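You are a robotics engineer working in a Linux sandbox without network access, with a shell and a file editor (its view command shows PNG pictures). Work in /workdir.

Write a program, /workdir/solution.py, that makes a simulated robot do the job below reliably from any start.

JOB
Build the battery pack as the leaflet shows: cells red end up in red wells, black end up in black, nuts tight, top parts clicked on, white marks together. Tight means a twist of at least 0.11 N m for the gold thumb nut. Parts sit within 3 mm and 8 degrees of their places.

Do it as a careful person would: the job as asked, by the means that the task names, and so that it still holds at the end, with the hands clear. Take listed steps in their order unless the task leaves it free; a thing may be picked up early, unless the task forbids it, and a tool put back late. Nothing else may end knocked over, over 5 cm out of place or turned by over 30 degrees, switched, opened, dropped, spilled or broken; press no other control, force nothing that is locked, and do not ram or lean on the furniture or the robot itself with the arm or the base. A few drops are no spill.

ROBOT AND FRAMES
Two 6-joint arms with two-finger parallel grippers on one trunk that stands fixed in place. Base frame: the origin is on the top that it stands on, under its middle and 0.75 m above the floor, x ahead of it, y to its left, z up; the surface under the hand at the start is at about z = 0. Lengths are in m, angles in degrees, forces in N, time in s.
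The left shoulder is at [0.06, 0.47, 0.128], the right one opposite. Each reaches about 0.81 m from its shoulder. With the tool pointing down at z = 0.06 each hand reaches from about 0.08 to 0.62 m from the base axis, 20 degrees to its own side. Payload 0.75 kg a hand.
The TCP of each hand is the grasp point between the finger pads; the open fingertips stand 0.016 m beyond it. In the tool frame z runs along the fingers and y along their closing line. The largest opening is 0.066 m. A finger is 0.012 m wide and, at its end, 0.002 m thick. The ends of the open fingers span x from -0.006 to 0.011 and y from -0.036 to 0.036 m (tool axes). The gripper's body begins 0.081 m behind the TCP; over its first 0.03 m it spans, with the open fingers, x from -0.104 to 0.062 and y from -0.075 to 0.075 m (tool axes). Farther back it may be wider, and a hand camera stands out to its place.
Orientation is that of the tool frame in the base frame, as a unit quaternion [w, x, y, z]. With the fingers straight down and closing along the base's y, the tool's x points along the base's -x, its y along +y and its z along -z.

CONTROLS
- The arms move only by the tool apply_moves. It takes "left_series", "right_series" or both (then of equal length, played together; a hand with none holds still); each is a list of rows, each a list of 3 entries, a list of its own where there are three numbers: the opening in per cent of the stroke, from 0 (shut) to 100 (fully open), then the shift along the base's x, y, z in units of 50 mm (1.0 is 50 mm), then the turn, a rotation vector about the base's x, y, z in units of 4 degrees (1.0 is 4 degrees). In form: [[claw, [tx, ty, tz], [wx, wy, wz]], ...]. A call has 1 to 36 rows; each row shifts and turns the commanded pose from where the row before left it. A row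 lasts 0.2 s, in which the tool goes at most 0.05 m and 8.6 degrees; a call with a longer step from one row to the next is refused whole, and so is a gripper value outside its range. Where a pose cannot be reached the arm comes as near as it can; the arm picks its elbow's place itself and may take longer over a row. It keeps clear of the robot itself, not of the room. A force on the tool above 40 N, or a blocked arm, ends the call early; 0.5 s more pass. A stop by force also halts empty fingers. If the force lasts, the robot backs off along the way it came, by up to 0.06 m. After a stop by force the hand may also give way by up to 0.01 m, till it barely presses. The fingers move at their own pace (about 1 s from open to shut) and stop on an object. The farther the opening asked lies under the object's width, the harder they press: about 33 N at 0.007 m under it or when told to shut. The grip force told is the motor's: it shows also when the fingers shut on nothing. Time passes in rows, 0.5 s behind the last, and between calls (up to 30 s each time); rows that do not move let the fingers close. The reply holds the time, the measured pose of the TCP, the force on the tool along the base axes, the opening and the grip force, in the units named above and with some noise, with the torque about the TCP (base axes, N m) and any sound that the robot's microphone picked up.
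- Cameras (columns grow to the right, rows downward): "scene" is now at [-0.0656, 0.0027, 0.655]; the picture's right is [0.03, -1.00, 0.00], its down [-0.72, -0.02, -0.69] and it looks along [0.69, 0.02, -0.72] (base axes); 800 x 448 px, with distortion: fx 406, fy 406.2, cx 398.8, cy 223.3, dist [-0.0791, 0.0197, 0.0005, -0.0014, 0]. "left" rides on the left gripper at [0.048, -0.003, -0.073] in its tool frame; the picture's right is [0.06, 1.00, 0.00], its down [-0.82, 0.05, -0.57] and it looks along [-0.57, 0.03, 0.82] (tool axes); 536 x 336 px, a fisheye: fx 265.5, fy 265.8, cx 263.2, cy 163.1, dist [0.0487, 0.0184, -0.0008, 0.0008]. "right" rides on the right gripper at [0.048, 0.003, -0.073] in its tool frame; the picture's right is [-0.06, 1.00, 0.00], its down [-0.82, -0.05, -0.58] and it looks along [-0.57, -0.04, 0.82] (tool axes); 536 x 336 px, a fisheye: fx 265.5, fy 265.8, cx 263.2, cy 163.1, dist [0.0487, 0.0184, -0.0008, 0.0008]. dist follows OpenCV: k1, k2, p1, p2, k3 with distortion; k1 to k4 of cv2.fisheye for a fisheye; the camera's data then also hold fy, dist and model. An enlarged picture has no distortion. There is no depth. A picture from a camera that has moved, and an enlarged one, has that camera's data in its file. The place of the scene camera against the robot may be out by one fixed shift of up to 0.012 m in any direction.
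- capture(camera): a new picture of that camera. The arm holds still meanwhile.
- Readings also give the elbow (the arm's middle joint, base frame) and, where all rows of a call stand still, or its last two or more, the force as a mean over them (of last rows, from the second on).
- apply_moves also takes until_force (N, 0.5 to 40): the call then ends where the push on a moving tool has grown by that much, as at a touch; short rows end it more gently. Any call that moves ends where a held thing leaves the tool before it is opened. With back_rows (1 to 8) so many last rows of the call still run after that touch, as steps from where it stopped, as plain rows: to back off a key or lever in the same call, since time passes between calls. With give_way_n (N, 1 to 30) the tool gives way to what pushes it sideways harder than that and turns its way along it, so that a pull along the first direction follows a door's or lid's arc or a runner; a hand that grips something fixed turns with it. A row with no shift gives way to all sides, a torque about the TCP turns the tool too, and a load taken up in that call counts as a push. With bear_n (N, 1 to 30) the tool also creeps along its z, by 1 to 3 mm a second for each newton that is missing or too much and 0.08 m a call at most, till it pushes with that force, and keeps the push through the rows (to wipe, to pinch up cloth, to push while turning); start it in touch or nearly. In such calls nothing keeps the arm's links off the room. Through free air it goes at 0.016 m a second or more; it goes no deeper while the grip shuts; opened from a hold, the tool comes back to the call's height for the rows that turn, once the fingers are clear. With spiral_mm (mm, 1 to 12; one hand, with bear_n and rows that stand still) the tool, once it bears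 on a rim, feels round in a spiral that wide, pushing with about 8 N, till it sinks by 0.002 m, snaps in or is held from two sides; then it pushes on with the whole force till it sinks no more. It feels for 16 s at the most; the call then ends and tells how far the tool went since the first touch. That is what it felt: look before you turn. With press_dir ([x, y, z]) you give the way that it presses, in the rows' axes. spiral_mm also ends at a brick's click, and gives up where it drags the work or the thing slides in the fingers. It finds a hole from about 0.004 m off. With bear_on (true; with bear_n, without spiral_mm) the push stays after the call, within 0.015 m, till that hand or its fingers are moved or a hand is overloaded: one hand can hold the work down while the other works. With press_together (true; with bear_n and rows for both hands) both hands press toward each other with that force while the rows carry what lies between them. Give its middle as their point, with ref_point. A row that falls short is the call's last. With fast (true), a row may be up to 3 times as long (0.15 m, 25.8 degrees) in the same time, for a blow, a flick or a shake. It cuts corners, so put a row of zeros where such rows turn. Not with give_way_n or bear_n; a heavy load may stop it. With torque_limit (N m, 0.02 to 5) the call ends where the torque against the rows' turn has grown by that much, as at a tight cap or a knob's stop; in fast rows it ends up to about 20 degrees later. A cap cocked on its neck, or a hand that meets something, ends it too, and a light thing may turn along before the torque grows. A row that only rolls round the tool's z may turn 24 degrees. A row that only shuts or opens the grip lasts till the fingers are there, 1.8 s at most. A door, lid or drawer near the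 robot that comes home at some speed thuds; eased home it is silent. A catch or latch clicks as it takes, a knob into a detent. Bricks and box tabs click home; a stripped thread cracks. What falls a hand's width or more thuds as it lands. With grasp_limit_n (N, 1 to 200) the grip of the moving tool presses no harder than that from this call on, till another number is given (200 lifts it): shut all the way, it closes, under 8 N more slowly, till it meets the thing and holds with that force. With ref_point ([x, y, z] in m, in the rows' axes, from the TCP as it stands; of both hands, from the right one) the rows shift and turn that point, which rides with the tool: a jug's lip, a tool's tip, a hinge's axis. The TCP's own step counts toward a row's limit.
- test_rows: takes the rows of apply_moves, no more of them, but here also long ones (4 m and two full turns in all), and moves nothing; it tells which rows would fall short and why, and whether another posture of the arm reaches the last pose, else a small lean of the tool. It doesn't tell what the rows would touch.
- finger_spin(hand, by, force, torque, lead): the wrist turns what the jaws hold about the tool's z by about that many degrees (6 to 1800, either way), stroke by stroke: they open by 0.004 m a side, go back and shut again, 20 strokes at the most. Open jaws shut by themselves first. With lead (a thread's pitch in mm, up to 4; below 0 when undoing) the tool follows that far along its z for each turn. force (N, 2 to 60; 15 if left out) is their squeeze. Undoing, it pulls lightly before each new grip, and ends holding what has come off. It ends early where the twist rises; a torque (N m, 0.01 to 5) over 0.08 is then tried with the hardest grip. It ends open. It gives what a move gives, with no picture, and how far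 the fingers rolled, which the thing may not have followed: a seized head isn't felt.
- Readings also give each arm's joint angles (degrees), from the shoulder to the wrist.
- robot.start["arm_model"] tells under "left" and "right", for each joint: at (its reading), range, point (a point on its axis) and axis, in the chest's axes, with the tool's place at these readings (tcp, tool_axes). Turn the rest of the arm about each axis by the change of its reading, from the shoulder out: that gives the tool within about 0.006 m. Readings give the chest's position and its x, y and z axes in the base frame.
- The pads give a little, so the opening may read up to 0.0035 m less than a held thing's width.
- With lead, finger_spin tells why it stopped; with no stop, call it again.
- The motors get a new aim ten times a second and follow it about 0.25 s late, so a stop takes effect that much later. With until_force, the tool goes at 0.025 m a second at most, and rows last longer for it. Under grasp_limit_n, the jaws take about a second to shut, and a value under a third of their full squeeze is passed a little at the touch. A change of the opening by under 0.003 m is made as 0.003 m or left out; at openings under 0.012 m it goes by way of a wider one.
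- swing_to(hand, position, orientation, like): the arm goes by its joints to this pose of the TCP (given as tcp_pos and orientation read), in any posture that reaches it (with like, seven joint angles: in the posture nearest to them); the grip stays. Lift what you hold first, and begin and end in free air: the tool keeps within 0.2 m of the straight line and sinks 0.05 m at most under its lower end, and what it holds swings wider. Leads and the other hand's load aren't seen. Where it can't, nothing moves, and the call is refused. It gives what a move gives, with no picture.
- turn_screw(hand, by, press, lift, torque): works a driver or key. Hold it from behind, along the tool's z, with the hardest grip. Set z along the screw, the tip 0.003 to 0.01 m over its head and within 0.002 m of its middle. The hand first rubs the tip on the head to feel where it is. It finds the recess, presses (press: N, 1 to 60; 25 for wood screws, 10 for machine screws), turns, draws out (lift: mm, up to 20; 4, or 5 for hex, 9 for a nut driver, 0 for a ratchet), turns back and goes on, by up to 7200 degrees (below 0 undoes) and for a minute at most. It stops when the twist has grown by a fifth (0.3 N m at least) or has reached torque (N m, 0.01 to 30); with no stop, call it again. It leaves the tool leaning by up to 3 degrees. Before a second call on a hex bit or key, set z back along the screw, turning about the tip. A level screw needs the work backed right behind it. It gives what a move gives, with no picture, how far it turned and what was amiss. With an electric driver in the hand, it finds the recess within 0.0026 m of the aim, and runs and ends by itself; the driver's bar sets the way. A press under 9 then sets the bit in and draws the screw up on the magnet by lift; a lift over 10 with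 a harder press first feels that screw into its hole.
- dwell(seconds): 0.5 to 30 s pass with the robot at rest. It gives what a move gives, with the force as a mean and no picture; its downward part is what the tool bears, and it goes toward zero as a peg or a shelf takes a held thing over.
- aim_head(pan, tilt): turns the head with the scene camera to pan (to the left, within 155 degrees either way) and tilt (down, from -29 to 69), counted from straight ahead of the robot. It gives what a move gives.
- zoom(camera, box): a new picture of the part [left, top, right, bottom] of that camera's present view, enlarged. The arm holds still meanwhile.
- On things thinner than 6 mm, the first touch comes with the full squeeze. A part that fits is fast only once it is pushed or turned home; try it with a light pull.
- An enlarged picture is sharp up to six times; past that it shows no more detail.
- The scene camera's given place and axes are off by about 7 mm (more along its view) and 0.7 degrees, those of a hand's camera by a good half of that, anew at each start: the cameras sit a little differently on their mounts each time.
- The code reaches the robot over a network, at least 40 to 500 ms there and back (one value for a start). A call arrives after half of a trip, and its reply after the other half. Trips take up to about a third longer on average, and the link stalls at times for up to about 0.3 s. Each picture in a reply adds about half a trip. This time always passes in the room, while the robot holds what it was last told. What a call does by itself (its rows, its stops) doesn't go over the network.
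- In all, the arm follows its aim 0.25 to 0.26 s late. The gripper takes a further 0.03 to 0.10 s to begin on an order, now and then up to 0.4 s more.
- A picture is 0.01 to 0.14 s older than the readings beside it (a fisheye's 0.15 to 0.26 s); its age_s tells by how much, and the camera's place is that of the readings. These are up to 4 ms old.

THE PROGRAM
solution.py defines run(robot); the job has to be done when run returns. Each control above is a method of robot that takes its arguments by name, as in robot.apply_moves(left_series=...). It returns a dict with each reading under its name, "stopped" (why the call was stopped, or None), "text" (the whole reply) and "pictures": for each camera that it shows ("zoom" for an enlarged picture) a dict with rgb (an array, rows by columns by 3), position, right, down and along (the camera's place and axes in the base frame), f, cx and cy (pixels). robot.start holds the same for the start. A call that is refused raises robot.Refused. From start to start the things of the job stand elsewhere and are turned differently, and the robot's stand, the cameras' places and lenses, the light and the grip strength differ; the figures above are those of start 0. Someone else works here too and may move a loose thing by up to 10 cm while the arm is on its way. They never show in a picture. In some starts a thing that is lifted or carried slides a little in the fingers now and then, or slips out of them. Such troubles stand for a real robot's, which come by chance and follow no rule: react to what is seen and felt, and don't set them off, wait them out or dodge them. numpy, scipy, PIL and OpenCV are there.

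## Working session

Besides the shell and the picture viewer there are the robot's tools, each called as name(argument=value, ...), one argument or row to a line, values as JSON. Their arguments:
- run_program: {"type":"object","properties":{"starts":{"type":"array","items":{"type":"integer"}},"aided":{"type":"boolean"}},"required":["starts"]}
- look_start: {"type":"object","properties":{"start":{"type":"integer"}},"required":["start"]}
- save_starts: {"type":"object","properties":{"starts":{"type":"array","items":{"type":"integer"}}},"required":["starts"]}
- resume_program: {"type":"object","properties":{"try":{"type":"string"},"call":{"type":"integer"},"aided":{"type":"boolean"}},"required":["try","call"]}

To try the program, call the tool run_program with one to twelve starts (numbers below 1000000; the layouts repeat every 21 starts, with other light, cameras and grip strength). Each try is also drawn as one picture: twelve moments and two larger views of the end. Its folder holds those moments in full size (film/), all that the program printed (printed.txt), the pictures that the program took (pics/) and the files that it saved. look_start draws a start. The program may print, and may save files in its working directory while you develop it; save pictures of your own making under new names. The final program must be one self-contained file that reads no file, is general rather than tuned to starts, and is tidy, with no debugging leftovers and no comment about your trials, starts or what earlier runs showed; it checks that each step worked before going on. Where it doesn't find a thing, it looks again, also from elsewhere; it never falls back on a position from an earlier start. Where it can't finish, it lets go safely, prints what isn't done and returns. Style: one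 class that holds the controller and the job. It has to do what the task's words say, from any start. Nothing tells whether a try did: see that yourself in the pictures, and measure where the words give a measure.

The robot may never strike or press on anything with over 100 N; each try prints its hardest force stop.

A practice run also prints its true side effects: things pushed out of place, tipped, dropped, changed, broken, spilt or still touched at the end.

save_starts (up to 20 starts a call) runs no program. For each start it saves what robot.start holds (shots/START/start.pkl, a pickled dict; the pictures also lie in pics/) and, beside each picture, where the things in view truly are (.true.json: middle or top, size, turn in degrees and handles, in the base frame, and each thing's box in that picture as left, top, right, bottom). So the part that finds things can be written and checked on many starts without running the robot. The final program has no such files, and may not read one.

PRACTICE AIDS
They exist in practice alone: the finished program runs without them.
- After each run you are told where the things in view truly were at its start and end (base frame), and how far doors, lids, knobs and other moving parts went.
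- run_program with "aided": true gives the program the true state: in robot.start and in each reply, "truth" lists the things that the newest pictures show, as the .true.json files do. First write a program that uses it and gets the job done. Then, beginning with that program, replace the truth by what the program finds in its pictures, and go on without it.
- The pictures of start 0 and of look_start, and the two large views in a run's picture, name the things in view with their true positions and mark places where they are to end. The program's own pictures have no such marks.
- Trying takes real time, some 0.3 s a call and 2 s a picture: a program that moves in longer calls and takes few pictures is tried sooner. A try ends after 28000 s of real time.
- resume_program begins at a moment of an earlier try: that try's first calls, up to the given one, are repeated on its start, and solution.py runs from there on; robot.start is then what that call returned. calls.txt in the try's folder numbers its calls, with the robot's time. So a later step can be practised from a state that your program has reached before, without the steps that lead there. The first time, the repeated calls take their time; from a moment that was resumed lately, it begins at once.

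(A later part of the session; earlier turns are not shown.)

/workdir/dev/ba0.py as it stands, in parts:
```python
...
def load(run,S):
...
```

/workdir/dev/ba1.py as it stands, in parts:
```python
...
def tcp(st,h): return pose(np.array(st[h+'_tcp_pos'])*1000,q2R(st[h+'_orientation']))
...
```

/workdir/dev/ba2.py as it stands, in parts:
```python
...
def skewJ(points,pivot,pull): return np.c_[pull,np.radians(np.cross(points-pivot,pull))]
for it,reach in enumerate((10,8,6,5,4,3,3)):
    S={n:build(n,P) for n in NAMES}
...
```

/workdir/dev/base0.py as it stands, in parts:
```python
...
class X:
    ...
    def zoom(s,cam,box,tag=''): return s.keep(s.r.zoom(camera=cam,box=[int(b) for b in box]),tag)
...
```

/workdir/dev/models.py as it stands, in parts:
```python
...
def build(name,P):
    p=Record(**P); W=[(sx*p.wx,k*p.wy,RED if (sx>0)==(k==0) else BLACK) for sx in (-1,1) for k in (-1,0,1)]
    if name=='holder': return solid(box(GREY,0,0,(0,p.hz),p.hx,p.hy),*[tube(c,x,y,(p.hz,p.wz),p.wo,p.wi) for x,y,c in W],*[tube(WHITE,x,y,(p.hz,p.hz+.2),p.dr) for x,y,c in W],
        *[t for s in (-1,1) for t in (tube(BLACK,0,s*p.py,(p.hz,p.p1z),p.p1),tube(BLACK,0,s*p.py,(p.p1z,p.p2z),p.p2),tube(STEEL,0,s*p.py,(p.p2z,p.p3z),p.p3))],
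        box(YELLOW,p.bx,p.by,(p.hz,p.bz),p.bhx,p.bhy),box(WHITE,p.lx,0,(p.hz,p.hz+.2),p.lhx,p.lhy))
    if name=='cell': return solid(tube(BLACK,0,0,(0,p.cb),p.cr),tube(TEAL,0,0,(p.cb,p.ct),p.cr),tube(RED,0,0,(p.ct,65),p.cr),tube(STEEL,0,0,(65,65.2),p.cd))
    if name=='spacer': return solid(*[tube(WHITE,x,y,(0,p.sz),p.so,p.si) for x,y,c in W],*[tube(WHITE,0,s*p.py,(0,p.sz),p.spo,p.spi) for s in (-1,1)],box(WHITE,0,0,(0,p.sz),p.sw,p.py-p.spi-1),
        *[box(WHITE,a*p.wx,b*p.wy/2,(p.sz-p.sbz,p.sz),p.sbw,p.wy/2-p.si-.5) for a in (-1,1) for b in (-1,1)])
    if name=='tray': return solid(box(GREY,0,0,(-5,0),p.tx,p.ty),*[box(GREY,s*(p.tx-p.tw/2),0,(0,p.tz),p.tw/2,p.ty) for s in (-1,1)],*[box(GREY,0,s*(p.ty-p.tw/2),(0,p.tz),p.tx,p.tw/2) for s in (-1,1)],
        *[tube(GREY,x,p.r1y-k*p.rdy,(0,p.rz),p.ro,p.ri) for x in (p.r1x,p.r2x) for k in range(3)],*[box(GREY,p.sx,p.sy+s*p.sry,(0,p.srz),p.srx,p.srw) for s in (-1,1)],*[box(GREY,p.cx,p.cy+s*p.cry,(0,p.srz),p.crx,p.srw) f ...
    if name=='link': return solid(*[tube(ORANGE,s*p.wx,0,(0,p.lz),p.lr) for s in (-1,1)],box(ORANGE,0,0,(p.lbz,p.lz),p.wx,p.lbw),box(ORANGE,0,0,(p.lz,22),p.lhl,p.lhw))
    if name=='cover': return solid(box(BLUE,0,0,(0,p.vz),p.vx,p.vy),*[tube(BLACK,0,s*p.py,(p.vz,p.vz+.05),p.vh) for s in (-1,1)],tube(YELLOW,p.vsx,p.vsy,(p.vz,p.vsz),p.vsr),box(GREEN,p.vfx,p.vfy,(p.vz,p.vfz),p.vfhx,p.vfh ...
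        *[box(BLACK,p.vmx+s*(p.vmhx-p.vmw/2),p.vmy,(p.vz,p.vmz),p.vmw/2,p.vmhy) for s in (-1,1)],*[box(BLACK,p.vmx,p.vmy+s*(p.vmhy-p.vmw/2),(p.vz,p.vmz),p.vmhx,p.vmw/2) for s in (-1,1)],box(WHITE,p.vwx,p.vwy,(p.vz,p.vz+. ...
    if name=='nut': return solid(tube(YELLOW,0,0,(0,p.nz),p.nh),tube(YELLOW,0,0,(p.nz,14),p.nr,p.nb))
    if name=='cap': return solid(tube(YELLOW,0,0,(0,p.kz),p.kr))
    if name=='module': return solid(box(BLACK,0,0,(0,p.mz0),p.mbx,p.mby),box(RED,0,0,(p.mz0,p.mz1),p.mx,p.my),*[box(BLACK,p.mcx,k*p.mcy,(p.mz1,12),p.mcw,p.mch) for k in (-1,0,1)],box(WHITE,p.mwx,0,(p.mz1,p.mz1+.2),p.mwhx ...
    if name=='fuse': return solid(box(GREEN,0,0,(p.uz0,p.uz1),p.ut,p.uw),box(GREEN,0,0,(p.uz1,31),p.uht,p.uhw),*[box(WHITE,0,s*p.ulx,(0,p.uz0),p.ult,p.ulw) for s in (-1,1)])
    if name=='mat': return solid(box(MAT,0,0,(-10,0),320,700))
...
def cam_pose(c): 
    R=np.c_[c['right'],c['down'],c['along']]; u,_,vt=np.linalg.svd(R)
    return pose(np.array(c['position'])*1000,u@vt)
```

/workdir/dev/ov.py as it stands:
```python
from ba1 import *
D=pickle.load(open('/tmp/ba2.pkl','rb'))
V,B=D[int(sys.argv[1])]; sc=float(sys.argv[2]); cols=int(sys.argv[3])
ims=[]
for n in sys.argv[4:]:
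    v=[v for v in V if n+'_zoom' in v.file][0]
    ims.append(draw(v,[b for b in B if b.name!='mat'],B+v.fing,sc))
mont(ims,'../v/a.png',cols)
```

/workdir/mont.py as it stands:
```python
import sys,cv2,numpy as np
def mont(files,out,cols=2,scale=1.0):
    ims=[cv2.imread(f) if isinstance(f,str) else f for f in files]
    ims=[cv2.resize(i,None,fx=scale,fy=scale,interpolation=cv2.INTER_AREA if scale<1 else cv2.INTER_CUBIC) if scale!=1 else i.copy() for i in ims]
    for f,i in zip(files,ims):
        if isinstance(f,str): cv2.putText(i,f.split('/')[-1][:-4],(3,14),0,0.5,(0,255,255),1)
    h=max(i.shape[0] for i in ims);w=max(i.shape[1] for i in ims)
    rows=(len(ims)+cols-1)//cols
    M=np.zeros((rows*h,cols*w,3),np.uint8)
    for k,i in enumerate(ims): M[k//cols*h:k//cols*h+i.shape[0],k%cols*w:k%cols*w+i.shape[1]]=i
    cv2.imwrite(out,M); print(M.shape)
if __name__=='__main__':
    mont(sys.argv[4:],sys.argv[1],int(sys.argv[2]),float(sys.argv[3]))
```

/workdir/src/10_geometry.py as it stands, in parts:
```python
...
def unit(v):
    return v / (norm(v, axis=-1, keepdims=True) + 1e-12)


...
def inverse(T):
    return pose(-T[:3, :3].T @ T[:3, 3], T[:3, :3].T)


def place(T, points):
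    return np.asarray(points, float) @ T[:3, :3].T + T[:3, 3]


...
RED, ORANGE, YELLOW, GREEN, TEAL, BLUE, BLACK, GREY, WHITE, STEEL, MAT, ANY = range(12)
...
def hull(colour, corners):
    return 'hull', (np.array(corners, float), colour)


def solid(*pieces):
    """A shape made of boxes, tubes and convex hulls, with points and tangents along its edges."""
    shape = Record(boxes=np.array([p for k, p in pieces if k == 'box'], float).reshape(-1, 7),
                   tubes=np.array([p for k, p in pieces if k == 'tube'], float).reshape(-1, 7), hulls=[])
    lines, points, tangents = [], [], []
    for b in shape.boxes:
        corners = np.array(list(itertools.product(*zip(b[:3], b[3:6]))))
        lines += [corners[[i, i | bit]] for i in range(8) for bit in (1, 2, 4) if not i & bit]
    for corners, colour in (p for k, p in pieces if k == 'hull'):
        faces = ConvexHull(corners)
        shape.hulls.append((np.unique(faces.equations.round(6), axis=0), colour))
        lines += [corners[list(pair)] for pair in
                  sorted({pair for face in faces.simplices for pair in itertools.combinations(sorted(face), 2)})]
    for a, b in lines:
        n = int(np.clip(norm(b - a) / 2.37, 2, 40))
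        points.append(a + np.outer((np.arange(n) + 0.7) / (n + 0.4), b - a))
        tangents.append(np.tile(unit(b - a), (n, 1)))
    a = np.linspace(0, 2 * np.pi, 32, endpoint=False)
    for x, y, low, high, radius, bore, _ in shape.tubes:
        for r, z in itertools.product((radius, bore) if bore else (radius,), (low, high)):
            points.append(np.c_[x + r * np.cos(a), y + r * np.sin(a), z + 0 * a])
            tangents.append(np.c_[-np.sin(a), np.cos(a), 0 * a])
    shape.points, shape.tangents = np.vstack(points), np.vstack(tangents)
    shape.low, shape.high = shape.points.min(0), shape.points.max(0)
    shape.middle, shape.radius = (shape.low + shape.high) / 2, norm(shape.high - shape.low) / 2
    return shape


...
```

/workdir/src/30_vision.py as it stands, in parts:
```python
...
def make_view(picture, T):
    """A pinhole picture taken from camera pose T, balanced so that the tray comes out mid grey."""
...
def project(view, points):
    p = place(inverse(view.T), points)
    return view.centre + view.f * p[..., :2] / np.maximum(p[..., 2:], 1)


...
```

View /workdir/v/a.png

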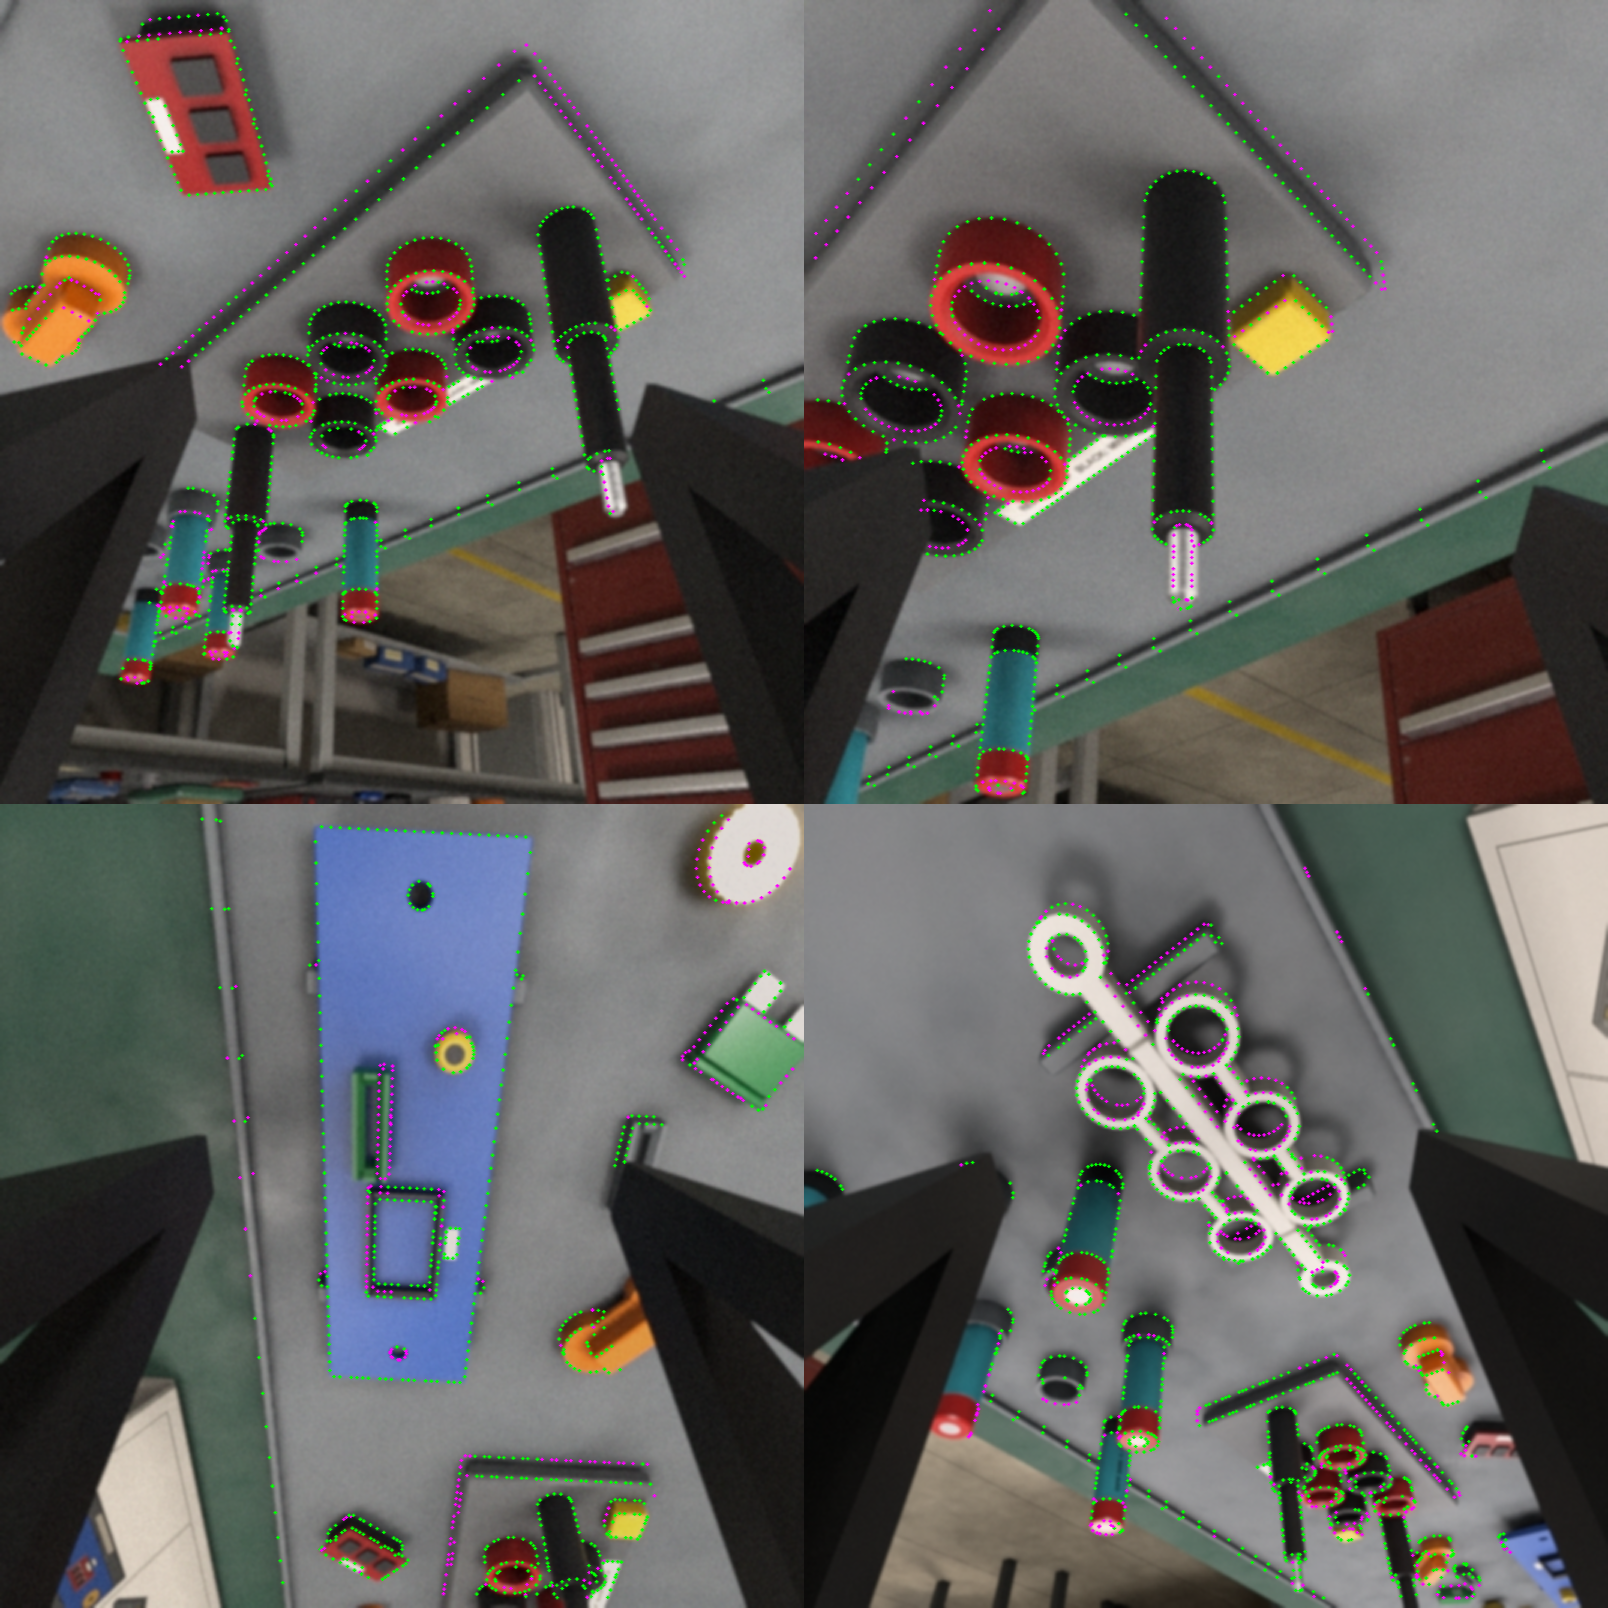

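```bash
cd /workdir; python3 - <<'EOF'
from mont import mont
import cv2
def c(r,n,b,s): 
    i=cv2.imread(f'runs/007_start{r}/pics/{n}_zoom.png')[b[1]:b[3],b[0]:b[2]]
    return cv2.resize(i,None,fx=s,fy=s,interpolation=cv2.INTER_CUBIC)
import glob
print([f[-12:-9] for f in sorted(glob.glob('runs/007_start24/pics/*zoom.png'))])
mont([c(3,'009',(0,0,800,448),1),c(3,'012',(0,0,800,448),1),c(3,'137',(0,0,536,400),1.45),c(3,'146',(0,0,536,400),1.45),c(3,'051',(120,150,390,300),2.9),c(3,'056',(0,0,536,400),1.45)],'v/a.png',2)
EOF
```

```text
['006', '007', '008', '009', '010', '011', '012', '013', '014', '015', '020', '025', '029', '035', '039', '044', '049', '054', '059', '064', '069', '074', '079', '084', '089', '094', '099', '104', '109', '114', '118', '123', '128', '135', '140', '144', '149', '153', '158']
(1740, 1600, 3)
```

View /workdir/v/a.png

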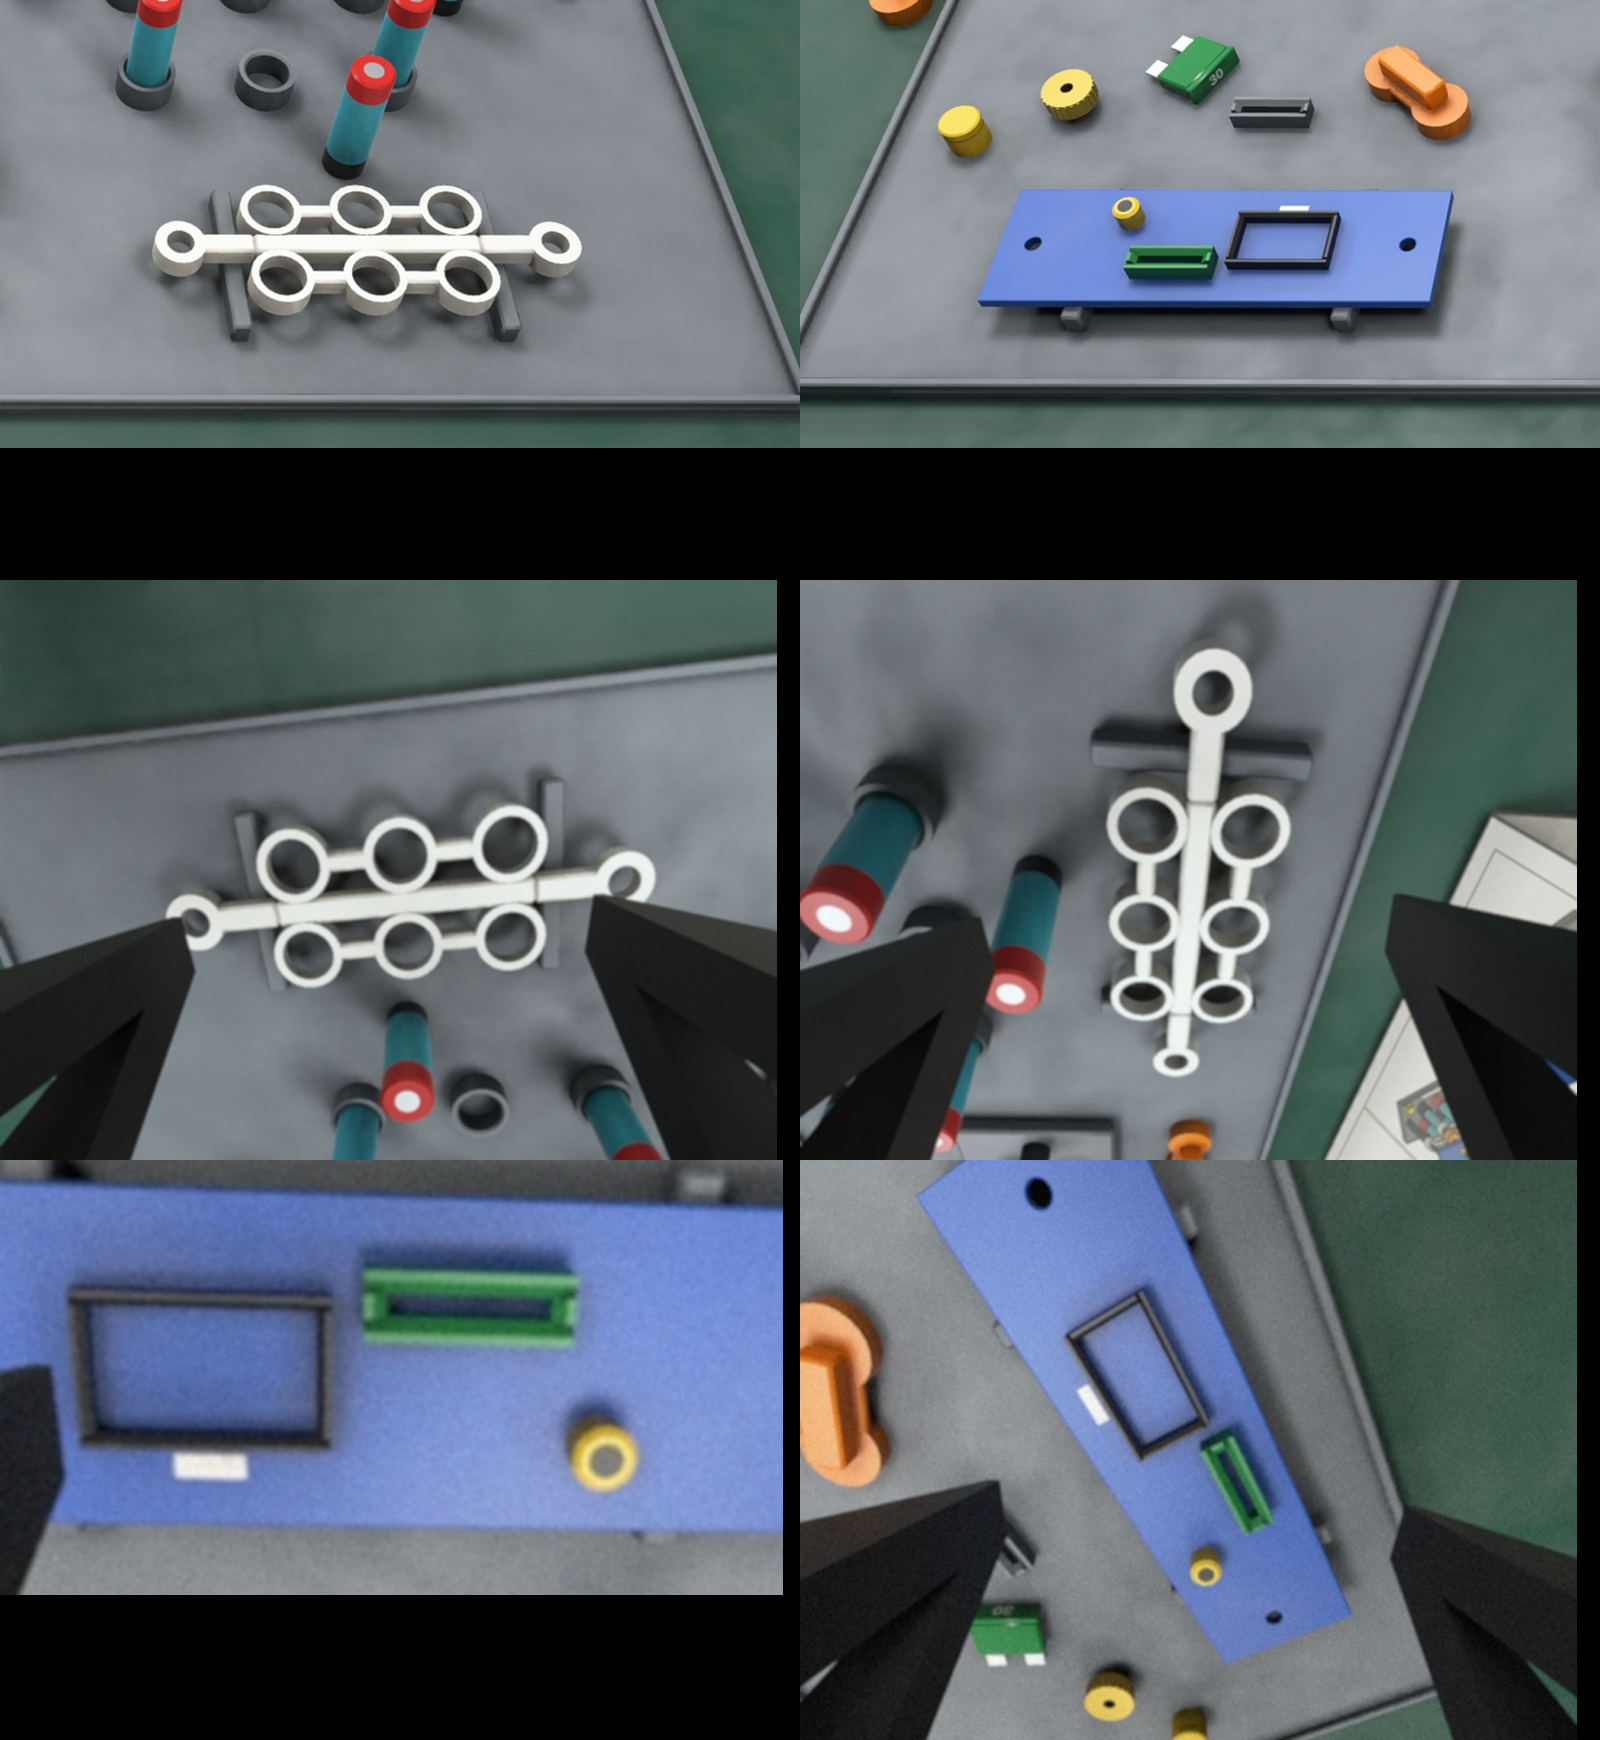

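```bash
cd /workdir/dev; python3 - <<'EOF'
import json
P=json.load(open('P_new.json'))
P.update(vfx=-12,vfy=16.3,vfhx=5.5,vfhy=17,vfz=12,hx=45,hy=95,p3=2.5,wi=10.2,ult=.5,mcx=-2.5,mcy=11.5,mch=4,mcw=4.5,si=10.2,sbz=8,vmhx=13,vmhy=21,vsz=14,vsr=5.5)
json.dump(P,open('P.json','w'))
EOF
sed -i 's/(p.mz1,12),p.mcw/(p.mz1,p.mz1+1),p.mcw/' models.py
sed -i 's/(10,8,6,5,4,3,3)/(6,4,3,3,2)/' ba2.py
python3 ba2.py /tmp/ba2.pkl | tail -2; python3 ov.py 0 1.1 3 051 056 076 086 125 066 | tail -1
```

```text
4 {'holder': np.float64(0.77), 'tray': np.float64(0.83), 'cell': np.float64(0.87), 'link': np.float64(0.8), 'cover': np.float64(0.68), 'module': np.float64(0.71), 'spacer': np.float64(0.7), 'nut': np.float64(0.72), 'fuse': np.float64(0.61), 'cap': np.float64(0.94)}
hx=46.33(45±0.04) hy=94.55(95±0.06) hz=12.16(12.1907±0.04) wx=16.48(16.486±0.01) wy=38.02(38.0305±0.02) wo=13.45(13.45±0.01) wi=9.30(10.2±0.03) wz=25.93(25.9009±0.04) py=78.06(78.0821±0.02) p1=8.33(8.32967±0.02) p1z=55.95(55.9908±0.05) p2=5.03(5.03043±0.02) p2z=92.63(92.7161±0.07) p3=1.46(2.5±0.04) p3z=106.99(107.043±0.08) bx=34.31(34.2749±0.08) by=75.20(75.2174±0.07) bhx=7.63(7.67108±0.07) bhy=8.98(8.96044±0.06) bz=20.08(20.0967±0.10) lx=38.04(38.0265±0.04) lhx=4.63(4.6316±0.03) lhy=35.15(35.1068±0.11) dr=5.96(5.94014±0.05) cr=8.93(8.94066±0.02) cb=11.18(11.1817±0.07) ct=52.56(52.6084±0.05) cd=4.22(4.22075±0.02) so=12.83(12.8297±0.02) si=9.59(10.2±0.02) spo=10.52(10.5139±0.03) spi=5.63(5.62462±0.04) sw=4.03(4.01136±0.05) sz=10.13(10.146±0.06) sbw=2.59(2.58756±0.07) sbz=1.70(8±0.17) tx=140.04(140.015±0.05) ty=420.16(420.213±0.09) tz=4.31(4.33438±0.04) tw=3.76(3.749±0.04) r1x=85.03(85.0237±0.06) r2x=24.98(24.978±0.05) r1y=-170.13(-170.144±0.05) rdy=55.03(55.0346±0.03) ro=12.88(12.8782±0.02) ri=10.73(10.7261±0.04) rz=13.98(14.0124±0.05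) sx=-74.98(-74.9572±0.13) sy=-249.50(-249.53±0.07) sry=54.67(54.6318±0.07) srx=34.65(34.5929±0.13) srw=3.55(3.56756±0.07) srz=10.50(10.4357±0.15) cx=-80.12(-80.1164±0.12) cy=249.97(250.041±0.14) cry=55.15(55.1538±0.12) crx=32.49(32.493±0.10) fx=-0.16(-0.173452±0.08) fy=250.10(250.132±0.08) fhx=5.50(5.49871±0.06) fhy=17.02(17.0261±0.06) fz=8.44(8.45073±0.07) lr=12.44(12.423±0.02) lz=10.05(10.0936±0.04) lbw=9.09(9.1233±0.05) lbz=8.54(8.64823±0.21) lhw=5.88(5.90207±0.03) lhl=16.06(16.0671±0.06) vx=27.73(27.7208±0.02) vy=91.91(91.928±0.04) vz=4.41(4.45233±0.06) vh=3.30(3.30118±0.05) vsx=12.06(12.0599±0.08) vsy=40.10(40.1071±0.07) vsr=5.42(5.5±0.04) vsz=13.25(14±0.16) vfx=-11.70(-12±0.18) vfy=16.23(16.3±0.19) vfhx=5.20(5.5±0.16) vfhy=17.19(17±0.17) vfz=11.11(12±0.41) vmx=-0.03(-0.0517223±0.05) vmy=-26.97(-27.0025±0.06) vmhx=12.78(13±0.05) vmhy=20.79(21±0.06) vmw=2.41(2.36581±0.07) vmz=9.44(9.54814±0.13) vwx=17.13(17.1231±0.11) vwy=-26.80(-26.8088±0.13) vwhx=2.27(2.27387±0.11) vwhy=6.09(6.07108±0.13) nr=11.01(11.0252±0.02) nz=5.02(5.03465±0.06) nh=6.30(6.31105±0.13) nb=2.73(2.73225±0.04) kr=8.76(8.76435±0.01) kz=15.24(15.2535±0.04) mx=12.58(12.56±0.03) my=20.09(20.065±0.04) mz0=10.22(10.2816±0.08) mz1=12.09(12.1409±0.07) mbx=9.86(9.78894±0.08) mby=18.20(18.1917±0.10) mcx=-2.92(-2.5±0.07) mcy=11.97(11.5±0.06) mch=4.03(4±0.05) mcw=5.48(4.5±0.07) mwx=9.85(9.87067±0.06) mwhx=2.08(2.06086±0.05) mwhy=7.02(6.97598±0.09) uw=14.09(14.0175±0.08) ut=3.75(3.78453±0.07) uz0=9.81(9.76944±0.09) uz1=27.89(27.8601±0.07) ulx=8.52(8.52647±0.04) ulw=4.12(4.11926±0.03) ult=-0.04(0.5±0.06) uhw=14.62(14.6157±0.07) uht=4.95(4.94052±0.07)
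(1180, 1770, 3)
```

View /workdir/v/a.png

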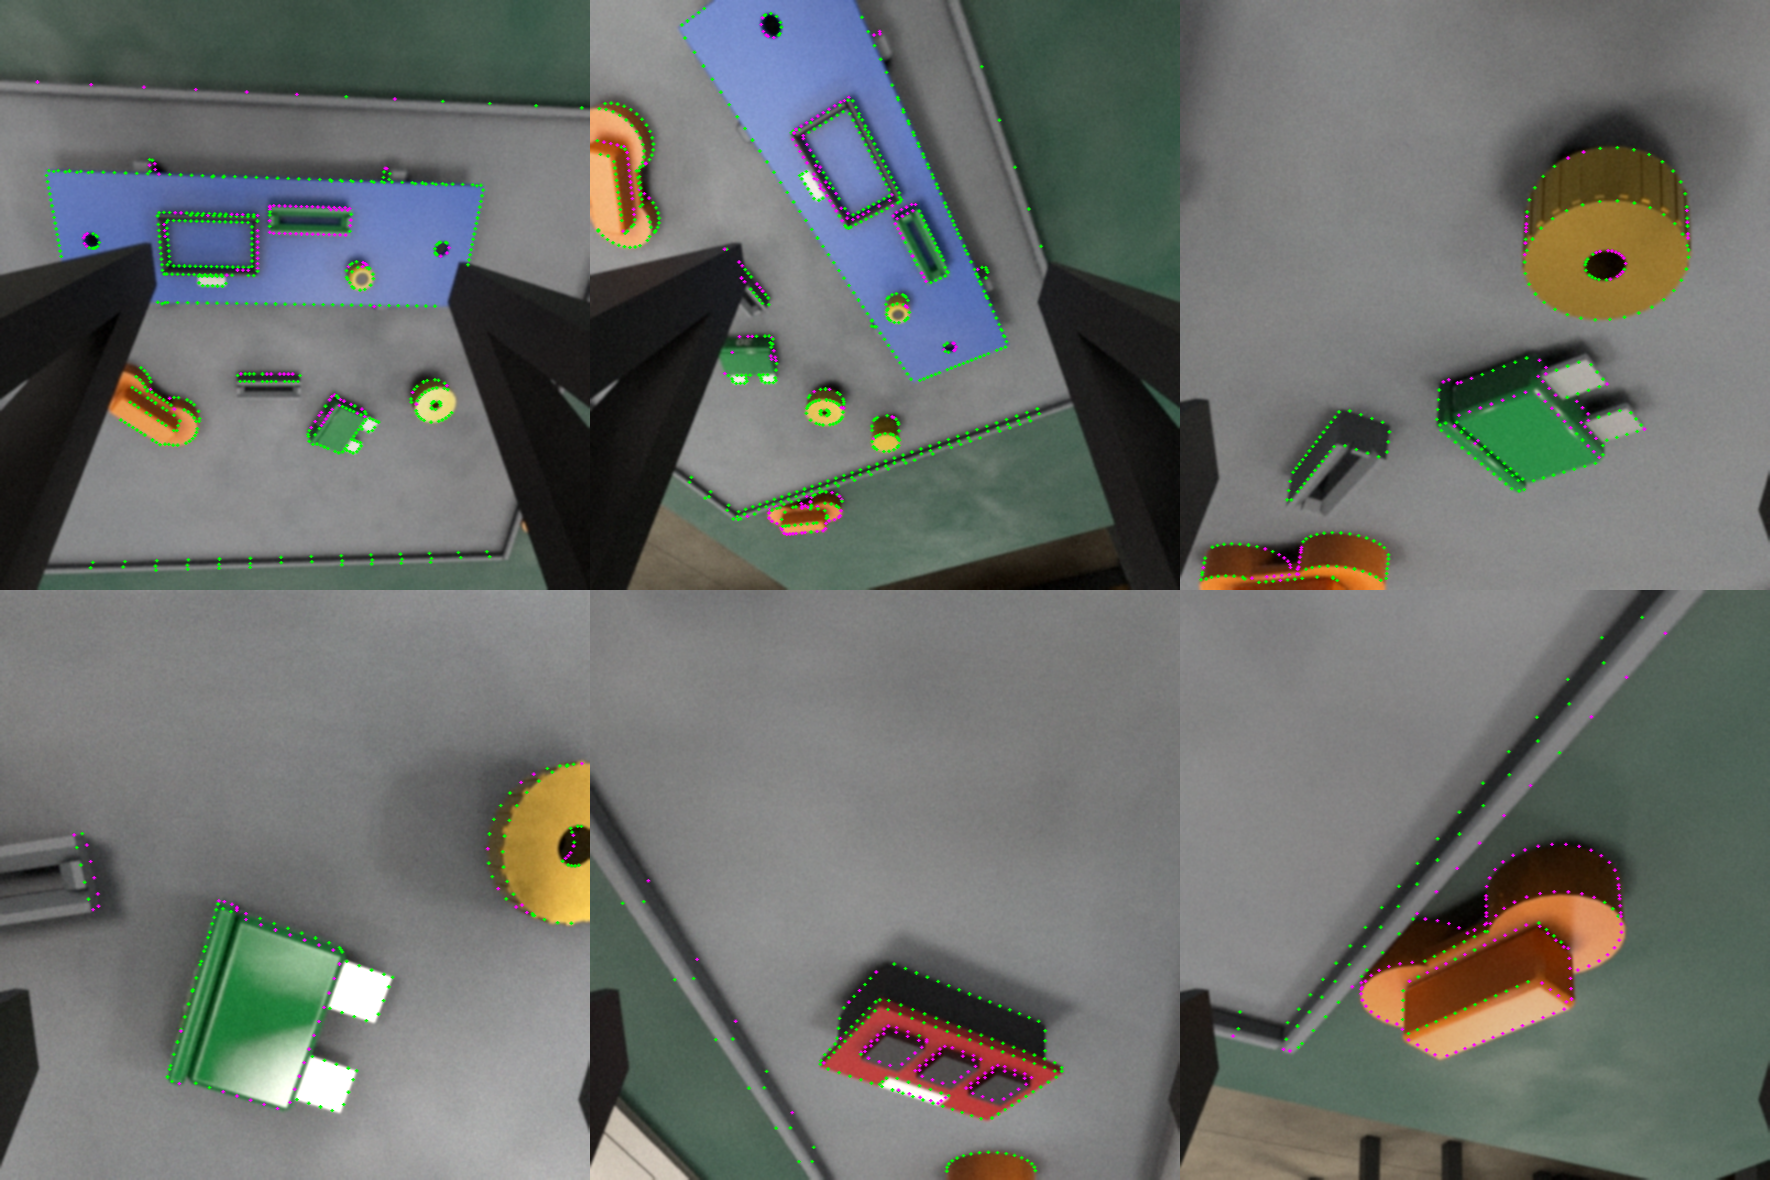

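```bash
cd /workdir; p=runs/005_start0/pics; python3 mont.py v/a.png 2 1 $p/055_zoom.png $p/058_zoom.png $p/060_zoom.png $p/062_zoom.png $p/064_zoom.png $p/067_zoom.png $p/069_zoom.png $p/072_zoom.png; tail -25 runs/005_start0/solution.py
```

```text
(1792, 1600, 3)
        u=np.clip(u,w/2,800-w/2);v=np.clip(v,h/2,448-h/2)
        return s.zoom('scene',[u-w/2,v-h/2,u+w/2,v+h/2],tag)
    def save(s): pickle.dump(s.log,open('log.pkl','wb'))
def run(robot):
    x=X(robot); t0=time.time()
    x.go('right',[0.3,-0.6,0.25],DOWN)
    x.keep(robot.aim_head(pan=0,tilt=45)); x.cap('scene')
    h='left'
    x.go(h,[0.40,0.15,0.2],ori(-45,30)); x.show(h,'arr')
    for i in range(4): x.go(h); x.show(h,'zero')
    for ax in range(3):
        for sg in (1,-1):
            for i in range(6):
                d=np.zeros(3);d[ax]=sg*0.001
                x.go(h,x.cmd[h][0]+d); x.show(h,f'ax{ax} {sg}')
    x.keep(robot.dwell(seconds=10)); x.show(h,'dwell')
    print('real',time.time()-t0)
    P=np.array([0.36,0.0,0.36])
    x.go(h,[0.40,0.1,0.3],ori(-60,60))
    for g in (100,0):
      for roll in ((0,45,90,135,170) if g else (135,90,0,-45,-90,-135)):
        x.go(h,P,ori(-80,90,roll),g,hold=4); x.show(h,f'roll {roll}')
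        x.zat(P+[0,0.075,0],260,tag=f'roll {roll} g {g}')
    print('real',time.time()-t0)
    x.save()
```

View /workdir/v/a.png

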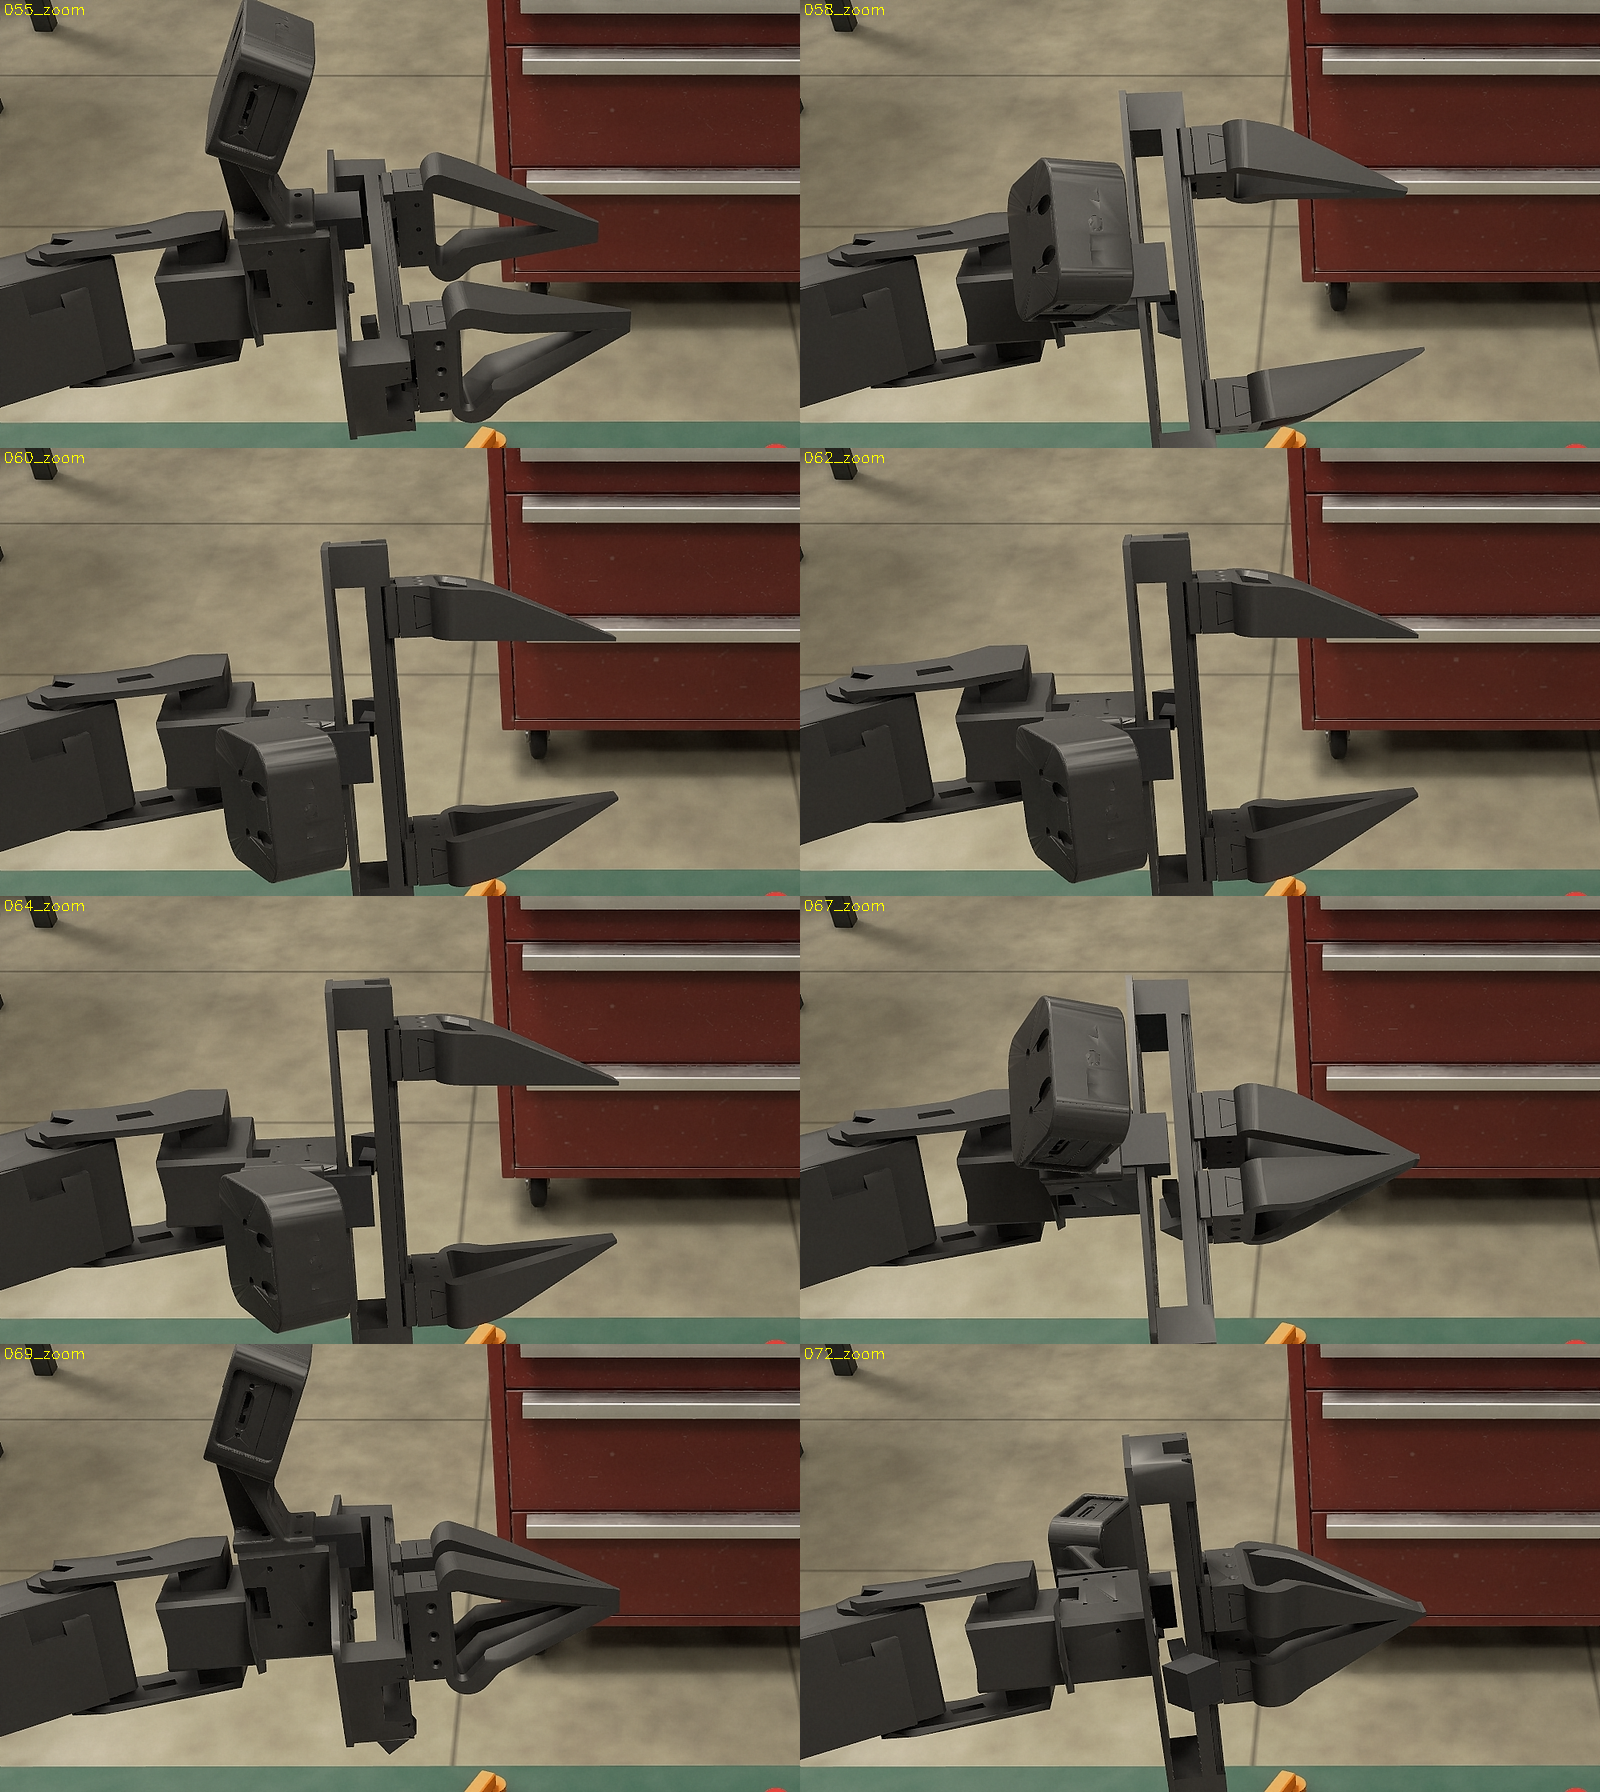

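```bash
cd /workdir/dev; python3 - <<'EOF'
import re
s=open('../src/10_geometry.py').read()
s=s.replace('''def solid(*pieces):
    """A shape made of boxes, tubes and convex hulls, with points and tangents along its edges."""
    shape = Record(boxes=np.array([p for k, p in pieces if k == 'box'], float).reshape(-1, 7),
                   tubes=np.array([p for k, p in pieces if k == 'tube'], float).reshape(-1, 7), hulls=[])
    lines, points, tangents = [], [], []''','''def solid(*pieces):
    """A shape made of boxes, tubes and convex hulls, with points and tangents along its edges."""
    shape = Record(boxes=np.array([p for k, p in pieces if k == 'box'], float).reshape(-1, 7),
                   tubes=np.array([p for k, p in pieces if k == 'tube'], float).reshape(-1, 7), hulls=[])
    lines, points, tangents = [], [], []''')
EOF
cat > fg.py <<'EOF'
from ba1 import *
F=dict(tz=16,x0=-6,x1=6,y0=-0.5,y1=1.5,bx0=-18,bx1=22,by0=2.5,by1=19,)
def fing(F,o):
    f=Record(**F); out=[]
    for s in (-1,1):
        c=[(x,s*(o/2+y),f.tz) for x in (f.x0,f.x1) for y in (f.y0,f.y1)]+[(x,s*(o/2+y),-30) for x in (f.bx0,f.bx1) for y in (f.by0,f.by1)]
        out.append(np.array(c))
    return out
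def shape(F,o):
    C=fing(F,o); S=solid(*[hull(BLACK,c) for c in C],*[hull(BLACK,np.vstack([c[4:],c[4:]+(c[4:]-c[:4])*.5*[1,.6,1]])) for c in C])
    pts=[];tan=[]
    for c in C:
        for a,b,n in [(0,1,2),(2,3,2),(0,2,6),(1,3,6),(0,4,22),(1,5,22),(2,6,22),(3,7,22)]:
            pts.append(c[a]+np.outer((np.arange(n)+.5)/n,c[b]-c[a])); tan.append(np.tile(unit(c[b]-c[a]),(n,1)))
    S.points=np.vstack(pts);S.tangents=np.vstack(tan); return S
def views5():
    L=pickle.load(open('../runs/005_start0/log.pkl','rb')); fs=sorted(glob.glob('../runs/005_start0/pics/*zoom.png')); V=[]
    for d in L:
        if 'left_tcp_pos' in d: st=d
        if 'zoom' in d['pictures']:
            c=dict(d['pictures']['zoom']); c['rgb']=cv2.imread(fs[len(V)])[:,:,::-1]; v=make_view(c,cam_pose(c)); v.rgb=cv2.GaussianBlur(c['rgb'].astype(np.float32),(0,0),.7); v.st=st; v.cam='scene'; v.h='left'; v.key=len(V); V.append(v)
    return V
if __name__=='__main__':
    V=views5()
    for v in V: v.b=Record(T=tcp(v.st,'left'),shape=shape(F,v.st['left_opening']*1000)); print(v.st['left_opening'],end=' ')
    D=pickle.load(open('/tmp/ba2.pkl','rb'))
    H=[]
    for i,(W,B) in enumerate(D):
        for h in ('left','right'):
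            w=[v for v in W if v.cam==h]; v=w[0]; print(v.st[h+'_opening'],v.size,v.f,v.centre, inverse(tcp(v.st,h))@v.T0)
            v.T=v.T0; v.b=Record(T=tcp(v.st,h),shape=shape(F,v.st[h+'_opening']*1000)); H.append(v)
    def dr(v,s):
        im=cv2.resize(np.clip(v.rgb[:,:,::-1]*1.5,0,255).astype(np.uint8),None,fx=s,fy=s)
        for p in project(v,place(v.b.T,v.b.shape.points)): cv2.circle(im,tuple((p*s).astype(int)),1,(0,255,255),-1)
        return im
    mont([dr(v,.66) for v in V[:2]+V[5:6]]+[dr(v,1) for v in H[:6]],'../v/a.png',3)
EOF
python3 fg.py | head -20
```

```text
0.066 0.066 0.066 0.066 0.066 0.0 0.0 0.0 0.0 0.0 0.0 0.066 [536 536] 452.8 [268.3 343.5] [[  0.0584  -0.8157  -0.5755  47.8404]
 [  0.9983   0.0476   0.0339  -2.9733]
 [ -0.0002  -0.5765   0.8171 -72.6632]
 [  0.       0.       0.       1.    ]]
0.066 [536 536] 415.1 [268.2 318.6] [[ -0.0607  -0.8158  -0.5752  47.4209]
 [  0.9982  -0.0498  -0.0348   3.1071]
 [ -0.0003  -0.5763   0.8173 -74.1435]
 [  0.       0.       0.       1.    ]]
0.0659 [536 536] 452.8 [268.3 343.5] [[  0.0605  -0.8176  -0.5727  48.0339]
 [  0.9982   0.0498   0.0342  -3.1053]
 [  0.0006  -0.5737   0.8191 -72.8933]
 [  0.       0.       0.       1.    ]]
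0.0659 [536 536] 415.1 [268.2 318.6] [[ -0.0593  -0.8182  -0.5719  47.0442]
 [  0.9982  -0.0485  -0.0343   2.8966]
 [  0.0003  -0.5729   0.8196 -74.3611]
 [  0.       0.       0.       1.    ]]
0.0661 [536 536] 452.8 [268.3 343.5] [[  0.0586  -0.8174  -0.5731  47.6941]
 [  0.9983   0.0469   0.0351  -3.0119]
 [ -0.0018  -0.5741   0.8188 -73.1829]
 [  0.       0.       0.       1.    ]]
```

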